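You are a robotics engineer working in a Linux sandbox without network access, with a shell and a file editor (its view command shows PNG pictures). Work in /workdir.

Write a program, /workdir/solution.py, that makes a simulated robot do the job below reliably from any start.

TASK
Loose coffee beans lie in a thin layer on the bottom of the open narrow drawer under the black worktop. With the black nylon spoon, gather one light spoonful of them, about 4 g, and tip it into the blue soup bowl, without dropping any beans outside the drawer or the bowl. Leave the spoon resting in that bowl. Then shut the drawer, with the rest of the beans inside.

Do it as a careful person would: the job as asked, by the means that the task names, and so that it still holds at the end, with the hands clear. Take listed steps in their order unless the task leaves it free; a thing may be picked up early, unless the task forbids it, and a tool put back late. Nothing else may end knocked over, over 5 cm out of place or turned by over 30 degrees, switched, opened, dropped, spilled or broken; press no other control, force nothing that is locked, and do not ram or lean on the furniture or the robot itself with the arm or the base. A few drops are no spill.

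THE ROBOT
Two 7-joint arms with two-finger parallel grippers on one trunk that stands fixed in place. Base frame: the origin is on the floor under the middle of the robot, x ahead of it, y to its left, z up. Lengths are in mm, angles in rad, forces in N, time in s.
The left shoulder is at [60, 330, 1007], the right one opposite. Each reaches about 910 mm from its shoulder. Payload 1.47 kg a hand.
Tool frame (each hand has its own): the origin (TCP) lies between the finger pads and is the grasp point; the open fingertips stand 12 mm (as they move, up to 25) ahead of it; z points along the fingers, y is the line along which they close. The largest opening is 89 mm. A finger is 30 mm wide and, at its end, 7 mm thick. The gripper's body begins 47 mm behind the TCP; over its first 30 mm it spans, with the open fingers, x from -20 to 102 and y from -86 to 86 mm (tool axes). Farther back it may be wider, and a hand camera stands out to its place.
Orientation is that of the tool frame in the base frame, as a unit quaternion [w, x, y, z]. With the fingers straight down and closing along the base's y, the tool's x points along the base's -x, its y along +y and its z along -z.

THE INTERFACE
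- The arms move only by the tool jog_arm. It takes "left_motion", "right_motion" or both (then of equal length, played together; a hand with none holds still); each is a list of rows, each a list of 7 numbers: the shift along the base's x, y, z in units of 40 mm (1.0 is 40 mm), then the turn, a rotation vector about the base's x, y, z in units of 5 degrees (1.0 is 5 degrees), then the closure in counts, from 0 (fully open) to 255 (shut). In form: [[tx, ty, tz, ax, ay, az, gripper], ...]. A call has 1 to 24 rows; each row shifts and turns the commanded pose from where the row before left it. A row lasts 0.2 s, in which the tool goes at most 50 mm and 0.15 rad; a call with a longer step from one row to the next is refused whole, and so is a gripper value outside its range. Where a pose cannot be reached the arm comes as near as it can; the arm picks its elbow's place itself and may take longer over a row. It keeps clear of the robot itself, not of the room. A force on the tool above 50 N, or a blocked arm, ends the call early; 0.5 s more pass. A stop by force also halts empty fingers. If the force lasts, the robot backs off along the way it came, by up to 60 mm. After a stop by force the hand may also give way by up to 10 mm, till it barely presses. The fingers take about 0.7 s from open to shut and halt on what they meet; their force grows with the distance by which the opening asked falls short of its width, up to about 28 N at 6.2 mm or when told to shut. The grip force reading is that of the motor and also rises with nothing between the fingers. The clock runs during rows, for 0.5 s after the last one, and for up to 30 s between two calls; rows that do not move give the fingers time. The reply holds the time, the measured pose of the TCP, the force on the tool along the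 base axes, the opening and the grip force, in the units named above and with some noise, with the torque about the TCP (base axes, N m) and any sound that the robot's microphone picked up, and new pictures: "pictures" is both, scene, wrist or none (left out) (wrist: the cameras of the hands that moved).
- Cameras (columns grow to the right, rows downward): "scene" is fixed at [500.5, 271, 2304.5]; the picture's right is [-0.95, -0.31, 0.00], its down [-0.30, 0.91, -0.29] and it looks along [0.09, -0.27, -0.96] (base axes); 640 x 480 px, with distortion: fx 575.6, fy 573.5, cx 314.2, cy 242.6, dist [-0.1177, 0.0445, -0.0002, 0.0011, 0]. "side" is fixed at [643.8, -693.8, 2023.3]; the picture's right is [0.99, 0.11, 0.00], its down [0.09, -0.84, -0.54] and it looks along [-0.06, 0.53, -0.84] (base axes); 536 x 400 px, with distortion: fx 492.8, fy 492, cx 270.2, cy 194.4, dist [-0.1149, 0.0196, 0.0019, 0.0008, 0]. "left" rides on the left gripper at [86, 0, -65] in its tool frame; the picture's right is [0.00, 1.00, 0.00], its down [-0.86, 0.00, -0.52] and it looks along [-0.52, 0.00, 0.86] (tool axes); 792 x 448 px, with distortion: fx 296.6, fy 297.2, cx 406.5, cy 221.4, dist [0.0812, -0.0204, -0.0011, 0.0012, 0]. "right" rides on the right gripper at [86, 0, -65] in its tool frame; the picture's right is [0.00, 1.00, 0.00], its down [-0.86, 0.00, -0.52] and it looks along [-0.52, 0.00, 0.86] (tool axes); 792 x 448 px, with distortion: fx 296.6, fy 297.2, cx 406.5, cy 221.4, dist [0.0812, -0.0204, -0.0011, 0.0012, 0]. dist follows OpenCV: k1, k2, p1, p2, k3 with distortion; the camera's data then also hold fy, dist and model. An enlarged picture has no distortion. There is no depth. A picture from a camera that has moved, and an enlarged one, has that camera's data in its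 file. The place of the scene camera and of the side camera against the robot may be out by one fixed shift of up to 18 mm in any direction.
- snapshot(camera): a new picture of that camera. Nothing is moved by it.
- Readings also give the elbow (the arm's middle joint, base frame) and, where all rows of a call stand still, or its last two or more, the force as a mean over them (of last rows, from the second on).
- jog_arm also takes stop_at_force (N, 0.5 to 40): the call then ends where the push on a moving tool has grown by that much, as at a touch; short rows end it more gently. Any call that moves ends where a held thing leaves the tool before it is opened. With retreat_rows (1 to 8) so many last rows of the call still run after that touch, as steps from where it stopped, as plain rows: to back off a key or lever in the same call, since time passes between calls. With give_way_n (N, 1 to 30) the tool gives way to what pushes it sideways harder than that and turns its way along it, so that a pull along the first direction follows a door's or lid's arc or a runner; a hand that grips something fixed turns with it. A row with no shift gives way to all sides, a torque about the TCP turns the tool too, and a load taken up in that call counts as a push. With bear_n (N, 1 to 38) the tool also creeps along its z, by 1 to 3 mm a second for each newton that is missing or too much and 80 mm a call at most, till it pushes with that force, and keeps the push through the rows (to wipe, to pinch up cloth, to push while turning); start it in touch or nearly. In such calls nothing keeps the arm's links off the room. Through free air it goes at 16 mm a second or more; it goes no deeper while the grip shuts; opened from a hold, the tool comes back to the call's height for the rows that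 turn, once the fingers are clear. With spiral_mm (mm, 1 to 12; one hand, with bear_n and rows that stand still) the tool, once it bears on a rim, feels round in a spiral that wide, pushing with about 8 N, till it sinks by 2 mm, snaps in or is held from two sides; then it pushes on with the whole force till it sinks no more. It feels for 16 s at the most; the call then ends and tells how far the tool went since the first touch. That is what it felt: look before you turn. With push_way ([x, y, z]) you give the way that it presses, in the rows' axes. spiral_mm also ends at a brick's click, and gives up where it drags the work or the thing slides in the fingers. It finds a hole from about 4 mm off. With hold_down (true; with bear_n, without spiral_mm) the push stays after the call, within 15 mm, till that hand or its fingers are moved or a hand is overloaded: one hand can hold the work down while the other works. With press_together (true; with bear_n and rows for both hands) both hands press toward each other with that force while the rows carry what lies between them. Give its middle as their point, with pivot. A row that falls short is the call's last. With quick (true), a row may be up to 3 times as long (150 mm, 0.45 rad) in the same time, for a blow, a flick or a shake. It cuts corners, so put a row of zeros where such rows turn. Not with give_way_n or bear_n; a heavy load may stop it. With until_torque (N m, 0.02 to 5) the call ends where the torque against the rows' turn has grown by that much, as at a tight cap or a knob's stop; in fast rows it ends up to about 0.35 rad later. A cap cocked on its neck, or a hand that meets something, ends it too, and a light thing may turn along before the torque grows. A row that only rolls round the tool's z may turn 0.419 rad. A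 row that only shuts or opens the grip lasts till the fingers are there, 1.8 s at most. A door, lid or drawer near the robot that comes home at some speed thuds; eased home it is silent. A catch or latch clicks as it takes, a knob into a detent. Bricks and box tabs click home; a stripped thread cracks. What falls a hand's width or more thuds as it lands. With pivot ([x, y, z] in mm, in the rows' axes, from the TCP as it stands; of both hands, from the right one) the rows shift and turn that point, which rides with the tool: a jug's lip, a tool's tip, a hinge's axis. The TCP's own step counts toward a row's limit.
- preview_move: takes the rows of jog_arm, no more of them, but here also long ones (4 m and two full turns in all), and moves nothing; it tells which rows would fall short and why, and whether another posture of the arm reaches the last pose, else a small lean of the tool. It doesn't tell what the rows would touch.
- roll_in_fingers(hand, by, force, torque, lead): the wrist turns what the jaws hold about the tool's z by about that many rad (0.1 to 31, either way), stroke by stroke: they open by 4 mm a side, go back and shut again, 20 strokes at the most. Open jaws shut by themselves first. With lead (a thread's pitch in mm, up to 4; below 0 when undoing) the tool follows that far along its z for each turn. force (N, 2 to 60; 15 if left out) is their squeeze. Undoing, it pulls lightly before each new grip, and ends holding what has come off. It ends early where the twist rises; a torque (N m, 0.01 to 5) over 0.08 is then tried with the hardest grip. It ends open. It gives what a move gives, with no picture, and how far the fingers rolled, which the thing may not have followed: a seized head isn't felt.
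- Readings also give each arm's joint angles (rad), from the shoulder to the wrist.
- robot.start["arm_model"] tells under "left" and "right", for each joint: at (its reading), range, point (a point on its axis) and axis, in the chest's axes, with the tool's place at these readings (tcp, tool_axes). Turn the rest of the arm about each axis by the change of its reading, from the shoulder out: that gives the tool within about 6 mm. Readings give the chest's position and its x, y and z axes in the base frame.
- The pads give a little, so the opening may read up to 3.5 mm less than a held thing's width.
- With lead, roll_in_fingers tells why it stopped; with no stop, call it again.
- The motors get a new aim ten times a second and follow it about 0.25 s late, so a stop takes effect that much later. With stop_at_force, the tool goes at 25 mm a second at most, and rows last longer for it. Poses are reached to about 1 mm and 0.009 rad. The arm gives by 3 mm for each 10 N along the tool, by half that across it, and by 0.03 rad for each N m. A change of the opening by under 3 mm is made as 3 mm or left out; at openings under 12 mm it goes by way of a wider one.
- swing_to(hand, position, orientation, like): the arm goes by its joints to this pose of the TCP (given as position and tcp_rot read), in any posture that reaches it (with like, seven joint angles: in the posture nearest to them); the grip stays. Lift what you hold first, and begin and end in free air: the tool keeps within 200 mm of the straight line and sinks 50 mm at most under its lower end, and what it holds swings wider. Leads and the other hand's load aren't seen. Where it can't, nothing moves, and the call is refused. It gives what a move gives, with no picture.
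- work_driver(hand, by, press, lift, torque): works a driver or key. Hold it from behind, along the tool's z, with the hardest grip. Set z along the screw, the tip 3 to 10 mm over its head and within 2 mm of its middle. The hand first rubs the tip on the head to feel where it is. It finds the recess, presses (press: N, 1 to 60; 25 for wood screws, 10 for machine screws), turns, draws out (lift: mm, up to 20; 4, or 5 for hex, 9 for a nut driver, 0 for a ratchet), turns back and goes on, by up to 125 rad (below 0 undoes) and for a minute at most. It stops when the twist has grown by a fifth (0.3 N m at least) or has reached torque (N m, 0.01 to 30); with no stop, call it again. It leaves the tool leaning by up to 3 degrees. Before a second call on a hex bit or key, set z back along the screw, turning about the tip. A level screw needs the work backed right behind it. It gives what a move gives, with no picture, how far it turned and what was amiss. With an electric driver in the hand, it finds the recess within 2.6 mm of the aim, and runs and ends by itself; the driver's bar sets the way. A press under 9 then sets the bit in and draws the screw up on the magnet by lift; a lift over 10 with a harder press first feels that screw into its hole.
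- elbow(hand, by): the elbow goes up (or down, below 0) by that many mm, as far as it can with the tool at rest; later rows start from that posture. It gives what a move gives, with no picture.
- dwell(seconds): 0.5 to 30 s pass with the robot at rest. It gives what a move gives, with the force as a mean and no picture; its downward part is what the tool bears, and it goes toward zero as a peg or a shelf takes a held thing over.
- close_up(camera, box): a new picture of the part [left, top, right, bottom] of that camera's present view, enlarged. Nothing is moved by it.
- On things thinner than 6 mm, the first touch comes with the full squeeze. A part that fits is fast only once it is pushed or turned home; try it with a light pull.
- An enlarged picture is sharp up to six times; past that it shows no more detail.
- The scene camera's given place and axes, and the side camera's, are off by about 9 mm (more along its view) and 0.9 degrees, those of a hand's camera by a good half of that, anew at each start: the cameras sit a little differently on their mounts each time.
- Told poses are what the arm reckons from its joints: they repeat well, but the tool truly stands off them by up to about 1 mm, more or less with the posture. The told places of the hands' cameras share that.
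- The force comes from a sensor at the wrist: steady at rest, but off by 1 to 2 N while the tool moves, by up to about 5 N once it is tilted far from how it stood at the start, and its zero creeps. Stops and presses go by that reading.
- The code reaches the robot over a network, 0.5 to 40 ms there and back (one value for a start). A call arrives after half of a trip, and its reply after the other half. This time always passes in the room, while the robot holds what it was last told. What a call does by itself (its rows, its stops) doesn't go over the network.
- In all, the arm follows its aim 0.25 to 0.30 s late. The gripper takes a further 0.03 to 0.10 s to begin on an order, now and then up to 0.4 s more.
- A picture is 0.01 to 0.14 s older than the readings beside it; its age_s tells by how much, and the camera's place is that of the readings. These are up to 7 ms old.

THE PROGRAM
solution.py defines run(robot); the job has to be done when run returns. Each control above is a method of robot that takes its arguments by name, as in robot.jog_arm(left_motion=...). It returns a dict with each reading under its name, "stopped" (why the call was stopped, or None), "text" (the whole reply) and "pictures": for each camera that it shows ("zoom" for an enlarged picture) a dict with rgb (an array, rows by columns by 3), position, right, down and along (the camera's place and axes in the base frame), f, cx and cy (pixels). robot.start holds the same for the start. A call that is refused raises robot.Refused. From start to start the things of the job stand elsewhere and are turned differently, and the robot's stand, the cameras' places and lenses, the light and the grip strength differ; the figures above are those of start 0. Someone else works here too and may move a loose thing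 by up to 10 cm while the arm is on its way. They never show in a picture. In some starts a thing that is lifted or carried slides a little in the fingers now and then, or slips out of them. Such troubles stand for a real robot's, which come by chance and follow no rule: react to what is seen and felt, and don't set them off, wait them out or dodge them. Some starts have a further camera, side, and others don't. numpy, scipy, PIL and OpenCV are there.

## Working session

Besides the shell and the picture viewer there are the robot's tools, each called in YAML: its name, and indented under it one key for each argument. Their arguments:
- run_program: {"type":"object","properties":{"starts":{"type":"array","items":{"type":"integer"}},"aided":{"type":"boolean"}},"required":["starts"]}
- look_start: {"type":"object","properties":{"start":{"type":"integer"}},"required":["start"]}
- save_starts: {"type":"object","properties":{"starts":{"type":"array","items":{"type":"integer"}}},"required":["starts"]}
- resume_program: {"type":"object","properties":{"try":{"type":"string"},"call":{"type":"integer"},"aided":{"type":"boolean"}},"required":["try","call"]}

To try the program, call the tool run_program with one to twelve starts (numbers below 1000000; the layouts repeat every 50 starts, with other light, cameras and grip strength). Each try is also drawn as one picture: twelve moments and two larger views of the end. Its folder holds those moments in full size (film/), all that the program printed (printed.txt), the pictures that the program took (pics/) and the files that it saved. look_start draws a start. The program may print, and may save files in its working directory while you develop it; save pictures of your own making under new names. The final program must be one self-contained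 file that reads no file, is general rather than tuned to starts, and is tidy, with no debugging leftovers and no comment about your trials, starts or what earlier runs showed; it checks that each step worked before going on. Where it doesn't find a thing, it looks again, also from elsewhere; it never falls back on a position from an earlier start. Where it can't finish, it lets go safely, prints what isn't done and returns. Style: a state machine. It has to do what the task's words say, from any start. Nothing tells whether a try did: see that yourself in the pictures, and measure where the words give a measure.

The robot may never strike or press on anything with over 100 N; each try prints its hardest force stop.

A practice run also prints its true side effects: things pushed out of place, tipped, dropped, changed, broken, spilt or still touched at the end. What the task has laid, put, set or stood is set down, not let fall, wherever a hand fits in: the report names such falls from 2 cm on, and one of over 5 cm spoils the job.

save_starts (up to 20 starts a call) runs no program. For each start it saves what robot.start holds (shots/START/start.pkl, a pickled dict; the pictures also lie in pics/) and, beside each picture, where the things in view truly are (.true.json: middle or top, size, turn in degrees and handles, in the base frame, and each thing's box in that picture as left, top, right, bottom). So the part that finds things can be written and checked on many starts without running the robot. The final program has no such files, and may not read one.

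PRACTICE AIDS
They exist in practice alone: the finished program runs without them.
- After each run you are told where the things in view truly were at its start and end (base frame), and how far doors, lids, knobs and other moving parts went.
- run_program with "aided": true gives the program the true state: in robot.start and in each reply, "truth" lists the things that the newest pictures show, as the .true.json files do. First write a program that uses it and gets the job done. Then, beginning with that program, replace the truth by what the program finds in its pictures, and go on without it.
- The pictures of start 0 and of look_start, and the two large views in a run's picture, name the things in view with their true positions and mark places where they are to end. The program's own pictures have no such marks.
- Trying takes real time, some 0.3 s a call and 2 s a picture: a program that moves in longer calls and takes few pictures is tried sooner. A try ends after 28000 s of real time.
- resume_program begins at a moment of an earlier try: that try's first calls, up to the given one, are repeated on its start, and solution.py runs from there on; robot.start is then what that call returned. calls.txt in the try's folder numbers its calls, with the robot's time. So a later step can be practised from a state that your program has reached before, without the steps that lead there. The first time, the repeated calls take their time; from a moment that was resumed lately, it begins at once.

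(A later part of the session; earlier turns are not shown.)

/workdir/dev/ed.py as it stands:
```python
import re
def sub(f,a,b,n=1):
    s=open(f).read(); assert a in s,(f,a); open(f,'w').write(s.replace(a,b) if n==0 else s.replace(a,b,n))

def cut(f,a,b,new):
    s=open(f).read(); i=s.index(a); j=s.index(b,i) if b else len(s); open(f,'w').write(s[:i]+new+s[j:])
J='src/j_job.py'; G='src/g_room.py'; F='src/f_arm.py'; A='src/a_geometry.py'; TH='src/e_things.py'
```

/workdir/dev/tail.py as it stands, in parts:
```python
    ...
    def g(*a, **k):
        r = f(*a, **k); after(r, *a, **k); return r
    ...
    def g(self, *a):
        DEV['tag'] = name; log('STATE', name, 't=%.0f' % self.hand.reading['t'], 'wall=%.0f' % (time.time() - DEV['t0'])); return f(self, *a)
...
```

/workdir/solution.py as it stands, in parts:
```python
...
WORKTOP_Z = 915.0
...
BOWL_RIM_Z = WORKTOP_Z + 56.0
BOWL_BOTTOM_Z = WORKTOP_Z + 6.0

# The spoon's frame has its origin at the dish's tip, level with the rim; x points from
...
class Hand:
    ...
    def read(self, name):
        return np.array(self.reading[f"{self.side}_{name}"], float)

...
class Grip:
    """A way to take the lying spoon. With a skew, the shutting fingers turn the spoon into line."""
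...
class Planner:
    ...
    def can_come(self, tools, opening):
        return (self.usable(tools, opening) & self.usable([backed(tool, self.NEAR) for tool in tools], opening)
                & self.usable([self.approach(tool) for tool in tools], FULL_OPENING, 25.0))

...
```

```bash
cd /workdir && cat src/g_room.py
```

```text
def hand_spheres(opening):
    """Spheres [x, y, z, radius] round the gripper, its camera and the wrist, in the tool's frame."""
    half = opening / 2
    fingers = [[x, side * y, z, radius] for side in (1, -1) for x, y, z, radius in
               ((-7, half + 4, 15, 11), (7, half + 4, 15, 11), (0, half + 12, -12, 18), (0, half + 20, -42, 22),
                (0, 25, -92, 45))]
    return np.array(fingers + [[86, 0, -72, 34], [55, 0, -112, 28], [0, 0, -145, 52], [0, 0, -205, 58],
                               [0, 0, -290, 105]], float)


SPOON_SPHERES = np.array([[-25, 0, -4, 25], [-50, 0, -4, 25]] + [[-x, 0, -4, 9] for x in range(85, 200, 18)], float)


class Room:
    """Where the kitchen, the drawer and the bowl are, and what must be kept clear of."""

    # The tall things at the back and the stove, in the kitchen's frame. Each stands round a line:
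    # x and y of its one end, x and y of its other end, its radius and its top.
    KEEP_OUT = np.array([[368, -111, 368, 80, 48, 1180],
                         [470, 60, 560, -80, 80, 1320],
                         [388, 256, 640, 90, 45, 1030],
                         [520, 640, 520, 900, 100, 975],
                         [100, -380, 600, -380, 205, 1000]], float)

    def __init__(self):
        self.kitchen = None
        self.drawer_x = -USUAL_OPENING
        self.bowl = None

    def at(self, x, y, z, pitch=CARRY_PITCH):
        """The spoon with its tip at this place in the kitchen's frame, pointing into the cabinet."""
        return self.kitchen @ Pose.at([x, y, z], 0, pitch)

    def scooping(self, spot, stroke):
        """The spoon's poses as its tip slides down into the layer and along the bottom, and as it rises level."""
        (start, lane), pitch = spot, SCOOP_PITCH
        end = start + 30 + stroke
        keys = np.array([[start - 10, 30, pitch], [start, 15, pitch], [start + 30, -2, pitch], [end, -2, pitch],
                         [end + 16, 3, 14], [end + 20, 30, 8], [min(end + 20, -35), 70, CARRY_PITCH]])
        rows = np.cumsum([0, 3, 6, stroke / 6, 8, 7, 6])
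        steps = np.linspace(0, rows[-1], int(rows[-1]) + 1)
        path = np.transpose([np.interp(steps, rows, column) for column in keys.T])
        spoons = [self.at(x, lane, DRAWER_FLOOR_Z + z, tilt) for x, z, tilt in path]
        return spoons[:int(rows[3]) + 1], spoons[int(rows[3]) + 1:]

    def clearance(self, poses, spheres):
        """For each pose, the least gap between its spheres and what stands on the worktop."""
        things = self.KEEP_OUT
        if self.bowl is not None:
            x, y, z = self.kitchen.inverse()(self.bowl)
            things = np.vstack([things, [x, y, x, y, BOWL_RADIUS, z]])
        points = self.kitchen.inverse()(np.array([pose(spheres[:, :3]) for pose in poses]))[:, :, None]
        ways, offsets = things[:, 2:4] - things[:, :2], points[..., :2] - things[:, :2]
        shares = np.clip((offsets * ways).sum(-1) / np.maximum((ways * ways).sum(1), 1), 0, 1)
        beside = np.linalg.norm(offsets - shares[..., None] * ways, axis=-1) - things[:, 4]
        above = points[..., 2] - things[:, 5]
        gaps = np.where((beside > 0) & (above > 0), np.hypot(beside, above), np.maximum(beside, above))
        return (gaps - spheres[:, 3:]).min((1, 2))


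def pinch(from_tip, lean, twist=0.0):
    """The tool in the frame of a lying spoon, with shut fingertips just clear of the worktop.

    The fingers point towards the dish by `lean` from upright, turned by `twist` about the vertical."""
    axes = turn(Y, -lean) @ np.diag([1.0, -1.0, -1.0])
    lowest_corner = [-np.interp(lean, [0, 15, 30, 45], [15, 12, 4, 0]), 0, FINGERTIP_GAP - SPOON_HEIGHT]
    return Pose.at([-from_tip, 0, 0], twist) @ Pose(lowest_corner - axes @ FINGER_CORNER, axes)


def backed(tool, by):
    return tool.shifted(-by * tool.r[:, 2])


def fingertip_shortening(opening):
    return max(opening - 14.0, 0.0) ** 2 / 430.0


class Grip:
    """A way to take the lying spoon. With a skew, the shutting fingers turn the spoon into line."""

    opening = 38.0

    def __init__(self, from_tip, lean, reverse=0.0, skew=0.0):
        self.from_tip, self.lean, self.reverse, self.skew = from_tip, lean, reverse, skew
        self.before = pinch(from_tip, lean, reverse + skew)
        self.held = pinch(from_tip, lean, reverse)
        self.cost = 12 * abs(skew) + 4 * lean + abs(from_tip - 125)


class Rake:
    """A way to push one end of the lying spoon round the other with shut fingertips."""

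    opening = 0.0
    SLACK = 4.0     # the part of the arc before the fingertips meet the spoon

    def __init__(self, angle, from_tip, twist):
        self.angle = angle
        self.pivot, beside = (DISH_MIDDLE, 24) if from_tip > DISH_LENGTH else (-165 * X, -44)
        self.before = pinch(from_tip, 52.0, twist).shifted(np.sign(angle) * beside * Y)

    def stroke(self, spoon):
        """The tool's poses along the arc, and the spoon's."""
        tool = spoon @ self.before
        angles = np.linspace(0, self.angle + np.sign(self.angle) * self.SLACK, 25)
        spoons = [spoon @ turned_about(self.pivot, Z, angle) for angle in angles]
        return [tool.shifted(turned(self.before(FINGER_CORNER)) - tool(FINGER_CORNER)) for turned in spoons], spoons


PEN_GRIPS = [Grip(PEN_FROM_TIP - nearer, 50.0) for nearer in range(0, 21, 4)]
SHIFT_GRIPS = sorted((Grip(*values) for values in itertools.product(
    (105, 125, 150, 175), (0, 15, 25, 35, 45, 55), (0, 180), (0, -14, 14))), key=lambda grip: grip.cost)


class Planner:
    """Chooses grips and ways that the arm reaches and that keep clear of things."""

    LIFT = 10.0
    NEAR = 45.0
    NOT_READY = 2000.0      # the cost of a place from which the spoon has to be moved once more

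    def __init__(self, arm, room):
        self.arm, self.room = arm, room
        self.pen = PEN_GRIPS[0]

    def choose_pen(self, view):
        """Takes the longest pen grip in which this hand camera still sees a heap on the dish's tip."""
        in_sight = (grip for grip in PEN_GRIPS if view.pixels((view.tool @ grip.held.inverse())(28 * X))[1] > 0)
        self.pen = next(in_sight, PEN_GRIPS[-1])

    def usable(self, tools, opening, gap=8.0):
        return self.arm.solve(tools)[1] & (self.room.clearance(tools, hand_spheres(opening)) > gap)

    def outward(self, point):
        return unit((point - self.arm.shoulder) * [1, 1, 0])

    def approach(self, tool):
        """The pose in free air from which the hand comes down to this one."""
        return backed(tool, 90.0).shifted(55 * Z - 60 * self.outward(tool.p))

    def can_come(self, tools, opening):
        return (self.usable(tools, opening) & self.usable([backed(tool, self.NEAR) for tool in tools], opening)
                & self.usable([self.approach(tool) for tool in tools], FULL_OPENING, 25.0))

    def scoop_spots(self):
        """The places in the drawer where this arm can scoop."""
        ways = (itertools.chain(*self.room.scooping(spot, 30.0)) for spot in SCOOP_SPOTS)
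        return [spot for spot, way in zip(SCOOP_SPOTS, ways)
                if self.arm.solve([spoon @ self.pen.held for spoon in way])[1].all()]

    def on_worktop(self, spoons, margin):
        return np.array([self.room.kitchen.inverse()(spoon([[-20, 0, 0], [-160, 0, 0]]))[:, 0].min() > margin
                         for spoon in spoons])

    def can_use(self, spoons, spare=0.0):
        """For each spoon, whether it can be taken like a pen and lifted straight up."""
        tools = [(spoon @ self.pen.held).shifted(spare * self.outward(spoon.p)) for spoon in spoons]
        return (self.can_come(tools, self.pen.opening + spare)
                & self.usable([tool.shifted(90 * Z) for tool in tools], 20.0, 10.0 + spare)
                & (self.room.clearance(spoons, SPOON_SPHERES) > 5.0 + spare))

    def resting_places(self):
        """Poses for the spoon on the free worktop, each with a cost that is low where the pen grip works."""
        places = grid((50, 70, 100, 150, 200), range(200, 700, 70), range(-180, 180, 15)).reshape(-1, 3)
        middles = np.array([self.room.kitchen @ Pose.at([x, y, WORKTOP_Z + SPOON_HEIGHT], yaw) for x, y, yaw in places])
        spoons = np.array([middle @ Pose(X * SPOON_LENGTH / 2) for middle in middles])
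        free = (self.room.clearance(spoons, SPOON_SPHERES) > 35) & self.on_worktop(spoons, 25.0)
        middles, spoons = middles[free], spoons[free]
        askew = np.array([abs(wrap(middle.yaw - heading(self.outward(middle.p)))) for middle in middles])
        far = np.array([np.linalg.norm(middle.p - self.arm.shoulder) for middle in middles])
        ready = self.can_use(spoons)
        cramped = 300 * ~self.can_use(spoons, 20.0) + 200 * ~self.on_worktop(spoons, 50.0)
        return spoons, askew + np.where(ready, cramped, self.NOT_READY + 6 * askew + 4 * (far - far.min()))

    def carries(self, spoon, grip, places):
        """The best low ways to carry the spoon to a better place, each as its cost and tool poses."""
        spoons, costs = places
        middle = Pose(-X * SPOON_LENGTH / 2)
        start = spoon @ middle
        goals = [goal @ middle for goal in spoons]
        lengths = np.array([np.linalg.norm(goal.p - start.p) + abs(wrap(goal.yaw - start.yaw)) for goal in goals])
        fine = self.usable([goal @ grip.held for goal in spoons], 40.0, 20.0) & (lengths + abs(grip.skew) > 15)
        costs = costs + 0.7 * lengths
        chosen = [k for k in np.argsort(costs) if fine[k]][:40]
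        if not chosen:
            return []
        joints = self.arm.solve([spoon @ grip.held])[0]
        least = min(self.room.clearance([spoon], SPOON_SPHERES)[0] - 1, 12.0)
        fine, ways = True, []
        for share in np.linspace(0, 1, 11):
            carried = [start.towards(goals[k], share).shifted(self.LIFT * Z) @ middle.inverse() for k in chosen]
            ways.append([pose @ grip.held for pose in carried])
            joints, reached = self.arm.solve(ways[-1], joints, 14)
            fine = (fine & reached & (self.room.clearance(ways[-1], hand_spheres(20.0)) > 8)
                    & (self.room.clearance(carried, SPOON_SPHERES) > least))
        return [(costs[k], list(way)) for k, way, good in zip(chosen, zip(*ways), fine) if good]

    def best_rake(self, spoon):
        """The rake that makes the spoon point most nearly away from the shoulder, or None."""
        twist = wrap(heading(self.outward(spoon(DISH_MIDDLE))) - spoon.yaw)
        angles = [whole - np.sign(whole) * rest for rest in np.arange(0, min(abs(twist) - 25, 101), 20)
                  for whole in (twist, twist - np.sign(twist) * 360) if abs(whole) - rest < 200]
        least = min(self.room.clearance([spoon], SPOON_SPHERES)[0] - 5, 12.0)
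        for angle, from_tip, aside in itertools.product(angles, (168, 140, 40), (0, -30, 30)):
            rake = Rake(angle, from_tip, twist + aside)
            tools, spoons = rake.stroke(spoon)
            if (self.room.clearance(spoons, SPOON_SPHERES).min() > least and self.on_worktop(spoons, 10.0).all()
                    and self.can_come(tools[::6], 10.0).all()):
                return rake
        return None

    def best_shift(self, spoon, places, tried, rake_cost):
        """The grip or rake that best brings the spoon to a good one of the places, or None, and its cost."""
        grips = [grip for grip in SHIFT_GRIPS if grip not in tried]
        turned = [spoon @ grip.before @ grip.held.inverse() for grip in grips]
        free = (self.room.clearance(turned, SPOON_SPHERES) > 4) & self.on_worktop(turned, 20.0)
        fine = self.can_come([spoon @ grip.before for grip in grips], Grip.opening) & (free | [not g.skew for g in grips])
        best, best_cost, judged = None, np.inf, set()
        for grip, held_spoon in itertools.compress(zip(grips, turned), fine):
            kind = grip.from_tip, grip.lean, grip.reverse
            if grip.cost + 150 > best_cost:
                break
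            if kind not in judged:
                judged.add(kind)
                ways = self.carries(held_spoon, grip, places)
                if ways and ways[0][0] + grip.cost < best_cost:
                    best, best_cost = grip, ways[0][0] + grip.cost
        rake = self.best_rake(spoon) if best_cost > rake_cost else None
        return (rake, rake_cost) if rake else (best, best_cost)


def plan_shift(scooper, helper, spoon, places, tried):
    """Which planner's hand is to shift the spoon next, and how. The helper does it where it does much better."""
    way, cost = scooper.best_shift(spoon, places, tried, Planner.NOT_READY)
    if cost > Planner.NOT_READY:
        helping, helping_cost = helper.best_shift(spoon, places, tried, 3 * Planner.NOT_READY)
        if helping_cost < cost - 400:
            return helper, helping
    return scooper, way
```

```bash
cd /workdir && sed -n 1,290p src/j_job.py
```

```text
class Job:
    """The state machine. Each state is a method that returns the next state, or None at the end."""

    MOST_VISITS = 14
    WORKTOP_AREA = ((0, 520), (-140, 800))
    LAY_STYLES = ((24, 133), (22, 133), (20, 131), (18, 128), (16, 124), (13, 118), (9, 112))   # pitch, length inside
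    PUSH_STYLES = ((65, -22, 30), (75, -45, 38), (80, -65, 48), (65, -10, 20), (65, 20, 20))    # y, twist and lean
    TIP, LAY, SHUT = "tip the beans into the bowl", "leave the spoon in the bowl", "shut the drawer"

    def __init__(self, robot):
        self.robot = robot
        self.room = Room()
        self.hand, self.other_hand = (Hand(robot, side) for side in ("right", "left"))
        self.planner, self.other_planner = (Planner(hand.arm, self.room) for hand in (self.hand, self.other_hand))
        self.scooper = None     # the planner of the hand that is to scoop
        self.drawer_view = None
        self.views = []         # the newest views of the worktop
        self.spoon = None       # its pose where it was last seen lying
        self.held = None        # the tool's pose in the frame of the spoon, while that is held
        self.tried = []         # grips that did not work
        self.scoops = 0
        self.stroke = 16.0      # how far the spoon is pushed along the drawer's bottom
        self.loaded = False
        self.heaps_judged = 0
        self.shed_pitch = 0.0   # the steepest that the heap on the spoon has been tilted
        self.push_style = None
        self.to_do = [self.TIP, self.LAY, self.SHUT]

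    def run(self):
        state, visits = self.begin, Counter()
        answers_to_trouble = iter((self.start_over, self.start_over, self.give_up))
        while state is not None:
            visits[state.__name__] += 1
            try:
                if visits[state.__name__] > self.MOST_VISITS:
                    raise Trouble("too many tries")
                state = state()
            except SpoonLost:
                print("The spoon has slipped out of the fingers.")
                state = self.recover
            except (Trouble, self.robot.Refused) as reason:
                print(f"Trouble in {state.__name__}: {reason}")
                state = next(answers_to_trouble, None)
        if self.to_do:
            print(f"Not done: {', '.join(self.to_do)}.")

    # ---- moving and looking

    def go(self, goal, **options):
        stopped = self.hand.move(goal, **options)
        if stopped:
            raise Trouble(stopped)

    def travel(self, goal):
        """Swings the empty hand to a pose in free air, by way of a high one if things are in between."""
        def clear(a, b):
            poses = self.hand.arm.poses(np.linspace(a, b, 20))
            gaps = self.room.clearance(poses, hand_spheres(FULL_OPENING))
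            heights = [pose.p[2] for pose in poses]
            return gaps.min() >= min(gaps[0], gaps[-1], 45) - 5 and min(heights) >= min(heights[0], heights[-1]) - 15

        joints, reached = self.hand.arm.solve([goal])
        if not reached[0]:
            raise Trouble("a pose is out of reach")
        if not clear(self.hand.read("joint angles"), joints[0]):
            outward = self.planner.outward((goal.p + self.hand.aim.p) / 2)
            high = Pose.at(self.hand.arm.shoulder + 500 * outward + 220 * Z, heading(outward)) @ pinch(0, 30)
            self.swing(high, self.hand.arm.solve([high])[0][0])
        self.swing(goal, joints[0])

    def swing(self, goal, joints):
        """A long swing is made in parts, so that it keeps to the way that was checked."""
        start = self.hand.read("joint angles")
        postures = np.linspace(start, joints, int(np.abs(joints - start).max() / 1.3) + 2)[1:]
        for pose, posture in zip(self.hand.arm.poses(postures)[:-1] + [goal], postures):
            stopped = self.hand.swing(pose, posture)
            if stopped:
                raise Trouble(stopped)

    def change_hands(self):
        """Takes the working hand out of the way and goes on with the other."""
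        self.swing(self.hand.parking, self.hand.parking_joints)
        self.hand, self.other_hand = self.other_hand, self.hand
        self.planner, self.other_planner = self.other_planner, self.planner

    def look_at(self, target, height=320.0, twist=0.0):
        """A view of the target from as nearly above it as the arm can get."""
        outward = self.planner.outward(target)
        distance = (target - self.hand.arm.shoulder) @ outward
        tools = []
        for most in range(730, 440, -40):
            camera = target - max(distance - most, 0) * outward + height * Z
            along = unit(target - camera)
            right = unit(np.cross(along, turn(Z, twist) @ outward))
            axes = np.column_stack([right, np.cross(along, right), along]) @ CAMERA_AXES
            tools.append(Pose(camera - axes @ CAMERA_PLACE, axes))
        fine = self.planner.usable(tools, FULL_OPENING, 40.0)
        if not fine.any():
            raise Trouble("no place to look from")
        self.travel(tools[fine.argmax()])
        self.hand.wait()
        return self.hand.look()

    def look_around(self):
        """Takes views of the worktop, which also show how the camera sits on the hand. Returns that correction."""
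        self.views = [self.look_at(self.worktop(x, y), height, twist) for x, y, height, twist in
                      ((130, 80, 320, -20), (110, 320, 280, 45), (210, 400, 340, 0))]
        correction = calibrate(self.views, self.room.kitchen)
        self.hand.mount = (self.hand.mount or Pose()) @ correction
        for view in self.views:
            view.camera = view.camera @ correction
        self.planner.choose_pen(self.views[0])
        return correction

    def fixed_views(self):
        return [View(self.robot.snapshot(camera=name)["pictures"][name])
                for name in ("scene", "side") if name in self.robot.start["pictures"]]

    def worktop(self, x, y):
        return self.room.kitchen([x, y, WORKTOP_Z])

    def bowl_moved(self, view):
        """Updates the bowl's place if the view shows it, and tells whether it has changed."""
        before, bowl = self.room.bowl, find_bowl(view, self.room.kitchen)
        if bowl is not None:
            self.room.bowl = bowl
        return bowl is not None and (before is None or np.linalg.norm(bowl - before) > 8)

    # ---- finding things

    def begin(self):
        self.change_hands()
        return self.find_drawer

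    def find_drawer(self):
        def guesses():
            yield from sorted((spot_drawer(view) for view in self.fixed_views()), key=lambda guess: -guess[1])
            for y in (-100, 150):
                yield spot_drawer(self.look_at(np.array([430.0, y, DRAWER_WALL_Z]), 520.0, 50.0))

        for rough, score in guesses():
            self.room.kitchen = rough @ Pose(USUAL_OPENING * X)
            if score < 0.55:
                continue
            if len(self.planner.scoop_spots()) < min(len(self.other_planner.scoop_spots()), 2):
                self.change_hands()
            self.scooper = self.planner
            target = rough([150, 0, DRAWER_WALL_Z])
            self.drawer_view = self.look_at(target, 350.0, wrap(rough.yaw - heading(self.planner.outward(target))))
            drawer = measure_drawer(self.drawer_view, spot_drawer(self.drawer_view)[0] @ Pose(15 * X))
            if drawer is not None:
                self.room.kitchen = drawer @ Pose(USUAL_OPENING * X)
                return self.survey
        raise Trouble("the open drawer was not found")

    def survey(self):
        """Measures the drawer and the worktop's edge, now with the camera's true pose."""
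        self.drawer_view.camera = self.drawer_view.camera @ self.look_around()
        drawer = measure_drawer(self.drawer_view, self.room.kitchen @ Pose(self.room.drawer_x * X))
        kitchen = drawer and (measure_worktop(self.views, drawer)
                              or measure_worktop([self.look_at(self.worktop(20, 400))], drawer))
        if kitchen is None:
            raise Trouble("the drawer and the worktop's edge could not be measured")
        self.room.kitchen, self.room.drawer_x = kitchen, kitchen.inverse()(drawer.p)[0]
        return self.find_bowl

    def find_bowl(self):
        def views():
            yield from self.views
            for view in self.fixed_views():
                guess = find_bowl(view, self.room.kitchen)
                if guess is not None:
                    yield self.look_at(guess, 280.0)
            for y in (0, 200, 400):
                yield self.look_at(self.worktop(130, y))

        if any(self.bowl_moved(view) for view in views()):
            return self.find_spoon
        raise Trouble("the blue bowl was not found")

    def find_spoon(self):
        def search(view):
            return find_spoon(view, self.room.kitchen, WORKTOP_Z + SPOON_HEIGHT, self.WORKTOP_AREA)

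        def guesses():
            yield from sorted(map(search, self.views), key=lambda fit: -fit.whole)[:1]
            yield from (Fit(fit.pose, min(fit.whole, 0.5)) for fit in map(search, self.fixed_views()))
            for x, y in ((210, 400), (60, 250), (60, 600), (330, 450), (180, 720), (200, 0)):
                yield search(self.look_at(self.worktop(x, y)))

        for fit in guesses():
            for twist in (0, 40):
                if 0.3 < fit.whole < 0.6:
                    fit = search(self.look_at(fit.pose(-X * SPOON_LENGTH / 2), 290.0, twist))
            if fit.whole >= 0.6:
                self.spoon, self.views = fit.pose, []
                return self.take_spoon if self.scooper.can_use([fit.pose])[0] else self.shift_spoon
        raise Trouble("the spoon was not found on the worktop")

    def look_again(self):
        """Takes a new view of where the spoon should lie."""
        self.hand.set_opening(FULL_OPENING)
        self.views = [self.look_at(self.spoon(-X * SPOON_LENGTH / 2), 300.0)]
        self.bowl_moved(self.views[0])
        return self.find_spoon

    # ---- picking up the spoon

    def come_down(self, way):
        """Brings the fingertips down to the worktop for a grip or rake, checking that nothing has moved."""
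        hand = self.hand
        self.travel(self.planner.approach(self.spoon @ way.before))
        for near in (False, True):
            view = hand.look()
            fit = fit_spoon(view, self.spoon, LYING_MOVES)
            if self.bowl_moved(view) or fit.visible < 0.42:
                if near:
                    self.back_off()
                return False
            self.spoon = fit.pose
            tool = fit.pose @ way.before
            hand.order_opening(way.opening)
            self.go(tool.shifted(7 * Z) if near else backed(tool, Planner.NEAR), speed=50 if near else 110)

        shortening = -fingertip_shortening(way.opening) * tool.r[2, 2]
        touch_z = tool.p[2] - FINGERTIP_GAP - shortening
        for _ in range(2):
            if hand.aim.p[2] > touch_z + 2.5:
                hand.feel((touch_z - 3.5 - hand.aim.p[2]) * Z, 3.5, 1.0)
        if hand.aim.p[2] > touch_z + 3.5:
            self.back_off()
            return False
        hand.follow([hand.aim.shifted((max(touch_z - 1.5 - hand.aim.p[2], 0) + shortening + FINGERTIP_GAP) * Z)])
        return True

    def pick(self, grip):
        """Shuts on the handle and lifts the spoon a little. Returns whether that worked."""
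        if self.come_down(grip):
            self.hand.shut_gently()
            if abs(self.hand.opening - handle_width(grip.from_tip)) < 4:
                self.held = grip.held
                self.spoon = self.carried
                self.carry(self.spoon.shifted(Planner.LIFT * Z), speed=25)
                return True
            self.let_go()
        self.tried.append(grip)
        return False

    def let_go(self):
        self.held = None
        self.hand.set_opening(Grip.opening)
        self.back_off()

    def back_off(self):
        approach = self.planner.approach(self.hand.aim)
        self.hand.move(self.hand.aim.towards(approach, 0.25), speed=60)
        if self.hand.move(approach):
            self.hand.move(approach)

    def carry(self, spoon, speed=110.0, spin=24.0):
        """Moves the held spoon to this pose."""
        self.check_hold(self.hand.move(spoon @ self.held, speed, spin, about=self.held.inverse()))

    def check_hold(self, stopped=None):
        if stopped:
            self.hand.wait()
        if self.hand.opening < 4:
            raise SpoonLost()
        if stopped:
            raise Trouble(stopped)

    @property
    def carried(self):
        return self.hand.aim @ self.held.inverse()

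    def shift_spoon(self):
        """Brings the spoon nearer to lying so that it can be taken like a pen."""
        places = self.scooper.resting_places()
        helper = self.other_planner if self.planner is self.scooper else self.planner
        planner, way = plan_shift(self.scooper, helper, self.spoon, places, self.tried)
        if way is None:
            raise Trouble("the spoon lies out of reach")
        if planner is not self.planner:
            self.change_hands()
        if self.hand.mount is None:
            self.look_around()
        if isinstance(way, Rake):
            self.rake(way)
        elif self.pick(way):
            self.lay_elsewhere(way, places)
```

```bash
cd /workdir && sed -n 290,560p src/j_job.py
```

```text
            self.lay_elsewhere(way, places)
        return self.look_again

    def rake(self, rake):
        if self.come_down(rake):
            tools = rake.stroke(self.spoon)[0]
            rise = self.hand.aim.p[2] - tools[0].p[2] + 0.4
            self.hand.follow([tool.shifted(rise * Z) for tool in tools[1:]], stop_at_force=10)
            self.hand.follow([self.hand.aim.shifted(8 * unit(tools[-2].p - tools[-1].p) + 8 * Z)])
            self.back_off()

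    def lay_elsewhere(self, grip, places):
        ways = (way for _, way in self.planner.carries(self.spoon, grip, places))
        way = next(filter(self.hand.can_follow, ways), None)
        if way is None:
            self.tried.append(grip)
        else:
            self.check_hold(self.hand.move(way[-1], about=grip.held.inverse() @ Pose(-X * SPOON_LENGTH / 2)))
        self.carry(self.carried.shifted((0.5 - Planner.LIFT) * Z), speed=15)
        self.spoon = self.carried
        self.let_go()

    def take_spoon(self):
        if self.planner is not self.scooper:
            self.change_hands()
        if not self.pick(self.planner.pen):
            return self.look_again
        self.look_at_dish()
        self.carry(self.carried.shifted((CARRY_Z - self.carried.p[2]) * Z), speed=70)
        return self.go_to_drawer if self.TIP in self.to_do else self.go_to_bowl

    def look_at_dish(self):
        """Sees how the held spoon now sits in the fingers, and returns the areas of the beans on it."""
        picture = self.robot.start["pictures"][self.hand.side]
        half = 0.62 * picture["f"]
        view = self.hand.look([picture["cx"] - half, 0, picture["cx"] + half, picture["cy"] + 0.1 * picture["f"]])
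        self.check_hold()
        spoon = fit_held_spoon(view, view.tool @ self.held.inverse(), self.loaded)
        self.held = spoon.inverse() @ view.tool
        return bean_areas(view, spoon)

    # ---- the beans

    def go_to_drawer(self):
        """Takes the spoon along the worktop and then out over the drawer."""
        corner = self.room.kitchen([50, 70, CARRY_Z])
        self.carry(Pose.at(corner, heading(self.planner.outward(corner))) @ Pose(X * SPOON_LENGTH / 2))
        self.carry(self.room.at(-40, 0, CARRY_Z))
        self.look_at_dish()
        self.carry(self.room.at(-120, 0, 850, 12))
        return self.scoop

    def scoop(self):
        spots = self.planner.scoop_spots() or SCOOP_SPOTS[:1]
        down, up = self.room.scooping(spots[self.scoops % len(spots)], self.stroke)
        self.carry(down[0])
        for part in (down[1:], up):
            self.check_hold(self.hand.follow([spoon @ self.held for spoon in part]))
        self.loaded, self.shed_pitch = True, 0.0
        self.scoops += 1
        return self.judge_heap

    def judge_heap(self):
        """Measures the heap over the drawer, clear of the bowl and with the dark worktop behind it."""
        bowl_x, bowl_y, _ = self.room.kitchen.inverse()(self.room.bowl)
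        lane = np.copysign(30, -bowl_y) if np.hypot(bowl_x, bowl_y) < 120 else 0.0
        back = max(BOWL_RADIUS + 30 - np.hypot(bowl_x + 28, bowl_y - lane), 0)
        self.carry(self.room.at(-28 - back, lane, WORKTOP_Z + 40 + back), 50, 10)
        excess = heap_grams(self.look_at_dish()[0]) - WANTED_GRAMS
        self.heaps_judged += 1
        if abs(excess) < 0.45 + 0.05 * self.heaps_judged:
            self.carry(self.room.at(-28 - back, lane, CARRY_Z), 45, 10)
            return self.go_to_bowl
        if not self.shed_pitch:
            self.stroke = np.clip(self.stroke - 3 * excess, 10, 55)
        if excess > 0:
            self.shed_pitch = min(max(self.shed_pitch, 10) + 2 + 2.2 * excess, 40)
            return self.shed
        self.carry(self.room.at(-70, 0, 830, 8), 70)
        return self.scoop

    def shed(self):
        """Lets some beans roll off the tip, low over the layer."""
        self.carry(self.room.at(-60, 0, 825, 6), 70)
        self.carry(self.room.at(-100, 0, 785, self.shed_pitch), 50, 10)
        self.carry(self.room.at(-60, 0, 825), 50, 12)
        return self.judge_heap

    def at_bowl(self, beyond, z, pitch=CARRY_PITCH, roll=0.0):
        """The spoon pointing away from the shoulder, its tip so far beyond the bowl's middle."""
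        outward = self.planner.outward(self.room.bowl)
        return Pose.at(self.room.bowl * [1, 1, 0] + beyond * outward + z * Z, heading(outward), pitch, roll)

    def first_in_reach(self, spoons):
        """The first of these poses of the held spoon that the arm can come down to."""
        for spoon in spoons:
            if self.hand.can_follow([spoon.shifted(12 * Z) @ self.held, spoon @ self.held]):
                return spoon
        raise Trouble("the bowl is out of reach")

    def go_to_bowl(self):
        """Carries the spoon over the bowl and makes sure that the bowl is still there."""
        def views():
            yield self.hand.look()
            self.carry(self.at_bowl(-60, CARRY_Z + 110), 45, 10)
            yield self.hand.look()
            yield from self.fixed_views()

        self.carry(self.at_bowl(0, CARRY_Z), 45, 10)
        for count, view in enumerate(views()):
            if find_bowl(view, self.room.kitchen) is not None:
                if self.bowl_moved(view) or count:
                    return self.go_to_bowl
                return self.tip if self.TIP in self.to_do else self.lay_spoon
        raise Trouble("the bowl is no longer to be seen")

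    def tip(self):
        """Lowers the dish under the rim and rolls it over to the side that has more room."""
        if self.look_at_dish()[0] < WANTED_AREA / 2:
            print("The beans have left the spoon on the way to the bowl.")
            return self.go_to_drawer
        lowered = self.first_in_reach(self.at_bowl(2 * pitch - 27, BOWL_RIM_Z + 14 - 1.25 * pitch, pitch)
                                      for pitch in (16, 12, 8))
        self.carry(lowered, 35, 10)

        def rolling(roll):
            return [lowered @ Pose(r=turn(X, angle)) @ self.held for angle in np.linspace(0, roll, 7)[1:]]

        def lack_of_room(roll):
            return max(30 - self.room.clearance(rolling(roll), hand_spheres(20)[8:]).min(), 0)

        for roll in sorted((65, -65), key=lack_of_room):
            if self.hand.can_follow(rolling(roll)):
                self.carry(lowered @ Pose(r=turn(X, roll)), 70, 22)
                self.carry(lowered)
                self.loaded = False
                if self.look_at_dish()[1] < 100:
                    self.to_do.remove(self.TIP)
                    return self.lay_spoon
        raise Trouble("the beans stay on the spoon")

    def lay_spoon(self):
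        """Lets go with the handle on the rim and the dish as low in the bowl as the arm reaches."""
        def leaning(pitch, inside):
            spoon = self.at_bowl(2 - BOWL_RADIUS, BOWL_RIM_Z + 9, pitch) @ Pose(inside * X)
            return spoon.shifted(max(BOWL_RIM_Z + 3 - (spoon @ self.held)(FINGER_CORNER)[2], 0) * Z)

        laid = self.first_in_reach(itertools.starmap(leaning, self.LAY_STYLES))
        self.carry(laid.shifted(12 * Z), 50)
        self.carry(laid, 12)
        self.let_go()
        return self.check_spoon

    def check_spoon(self):
        self.hand.set_opening(FULL_OPENING)
        for twist in (0, 35):
            self.views = [self.look_at(self.at_bowl(-40, BOWL_RIM_Z).p, 260.0, twist)]
            self.bowl_moved(self.views[0])
            if handle_on_rim(self.views[0], self.room.bowl):
                self.to_do.remove(self.LAY)
                return self.go_to_front
        return self.find_spoon

    # ---- the drawer

    def pushing(self, x, style=PUSH_STYLES[0]):
        """The tool with its shut fingertips at this x, beside the knob; it levels out towards the worktop."""
        y, twist, lean = (np.interp(x, [-300, -60], ends) for ends in zip(style, (65, -22, 72)))
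        axes = pinch(0, lean, twist).r
        tips = grid([-15, 15], [-7, 7], [25]).reshape(-1, 3) @ axes.T
        return self.room.kitchen @ Pose([x, y, 815] - tips[tips[:, 0].argmax()], axes)

    def go_to_front(self):
        """Comes down between the robot and the drawer's front, with a hand and in a style that have room there."""
        start = self.room.drawer_x - PANEL_DEPTH - 25
        high = self.pushing(start + 80).shifted(280 * Z + 40 * Y)
        if self.hand.arm.solve([high])[1][0]:
            self.travel(high)
            self.hand.order_opening(0.0)
            for style in self.PUSH_STYLES:
                way = [self.pushing(x, style) for x in np.linspace(start, PANEL_SHUT_X + 14, 14)]
                above = way[0].shifted(130 * Z)
                if self.hand.can_follow([self.hand.aim.towards(above, 0.5), above, above.shifted(-65 * Z), *way]):
                    self.go(above)
                    self.go(way[0])
                    self.push_style = style
                    return self.push_drawer
        self.change_hands()
        return self.go_to_front

    def push_drawer(self):
        xs = np.arange(self.room.drawer_x - PANEL_DEPTH - 20, -50, 4.5)
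        stopped = self.hand.follow([self.pushing(x, self.push_style) for x in xs], stop_at_force=40)
        if stopped:
            raise Trouble(stopped)
        return self.ease_home

    def ease_home(self):
        """Pushes the last stretch slowly, and harder only where the drawer halts short of the cabinet's front."""
        inward = self.room.kitchen.r[:, 0]

        def gap():
            return (self.pushing(PANEL_SHUT_X).p - self.hand.pose.p) @ inward

        home = any(self.hand.feel((max(gap(), 0) + 14) * inward, force, 1.8) and gap() < 4 and force > 8
                   for force in (8, 16, 28, 38))
        self.hand.move(self.hand.aim.shifted(-150 * inward + 40 * Z))
        if not home:
            raise Trouble("the drawer does not go home")
        self.to_do.remove(self.SHUT)
        return None

    # ---- when something goes wrong

    def rise(self):
        """Lifts the hand, and what it holds, clear of the drawer and the bowl."""
        lowest = self.hand.aim(FINGER_CORNER) if self.held is None else self.carried.p
        way = max(CARRY_Z - lowest[2], 0) * Z - 25 * self.planner.outward(lowest)
        self.hand.move(self.hand.aim.shifted(way), speed=45)

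    def recover(self):
        """Looks for the spoon under the place where it slipped out."""
        self.spoon = Pose.at(self.carried.p * [1, 1, 0] + (WORKTOP_Z + SPOON_HEIGHT) * Z, self.carried.yaw)
        self.held, self.loaded = None, False
        self.rise()
        return self.look_again if self.TIP in self.to_do else self.check_spoon

    def start_over(self):
        """Gets clear and takes up the first step that is not done."""
        if self.room.bowl is None:
            return self.find_drawer
        self.rise()
        if self.held is None:
            self.hand.set_opening(FULL_OPENING)
            return self.find_spoon if self.LAY in self.to_do else self.go_to_front
        if self.TIP not in self.to_do:
            return self.go_to_bowl
        if self.loaded:
            self.carry(self.room.at(-55, 0, CARRY_Z), 45, 10)
            return self.judge_heap
        self.put_back()
        return self.look_again

    def put_back(self):
        """Lays the spoon down where it was taken."""
        self.carry(self.spoon.shifted((CARRY_Z - self.spoon.p[2]) * Z))
        self.carry(self.spoon.shifted(20 * Z), 60)
        self.hand.feel(-20 * Z, 4.0, 2.0)
        self.let_go()

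    def give_up(self):
        """Pours back the beans and puts down the spoon, if the hand holds them."""
        if self.held is not None:
            self.rise()
            if self.loaded:
                self.carry(self.room.at(-55, 0, CARRY_Z), 45, 10)
                self.carry(self.room.at(-60, 0, 825), 70)
                self.carry(self.room.at(-100, 0, 785, 55), 50, 12)
                self.carry(self.room.at(-60, 0, 850, 12))
                self.rise()
            self.put_back()
        return None


def run(robot):
    Job(robot).run()
```

```bash
cd /workdir && python3 - <<'E'
exec(open('dev/ed.py').read())
sub(A,"BOWL_BOTTOM_Z = WORKTOP_Z + 6.0\n","")
sub(G,"""        fine = self.can_come([spoon @ grip.before for grip in grips], Grip.opening) & (free | [not g.skew for g in grips])
""","""        free |= [not grip.skew for grip in grips]
        fine = free & self.can_come([spoon @ grip.before for grip in grips], Grip.opening)
""")
E
python3 dev/build.py; wc -l solution.py; awk 'length>120{print FILENAME": "FNR}' solution.py; python3 -m pyflakes solution.py 2>&1 | head; python3 -c "import solution; print('ok')"; python3 -c "
import numpy as np
a=np.array([True,False,False]); a|=[False,True,False]; print(a)"; grep -n "open(\|pickle\|imwrite" solution.py; rm -rf dev/src_v4; cp -r src dev/src_v4
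```

```text
1459 lines
1459 solution.py
python3.13: No module named pyflakes
ok
[ True  True False]
```

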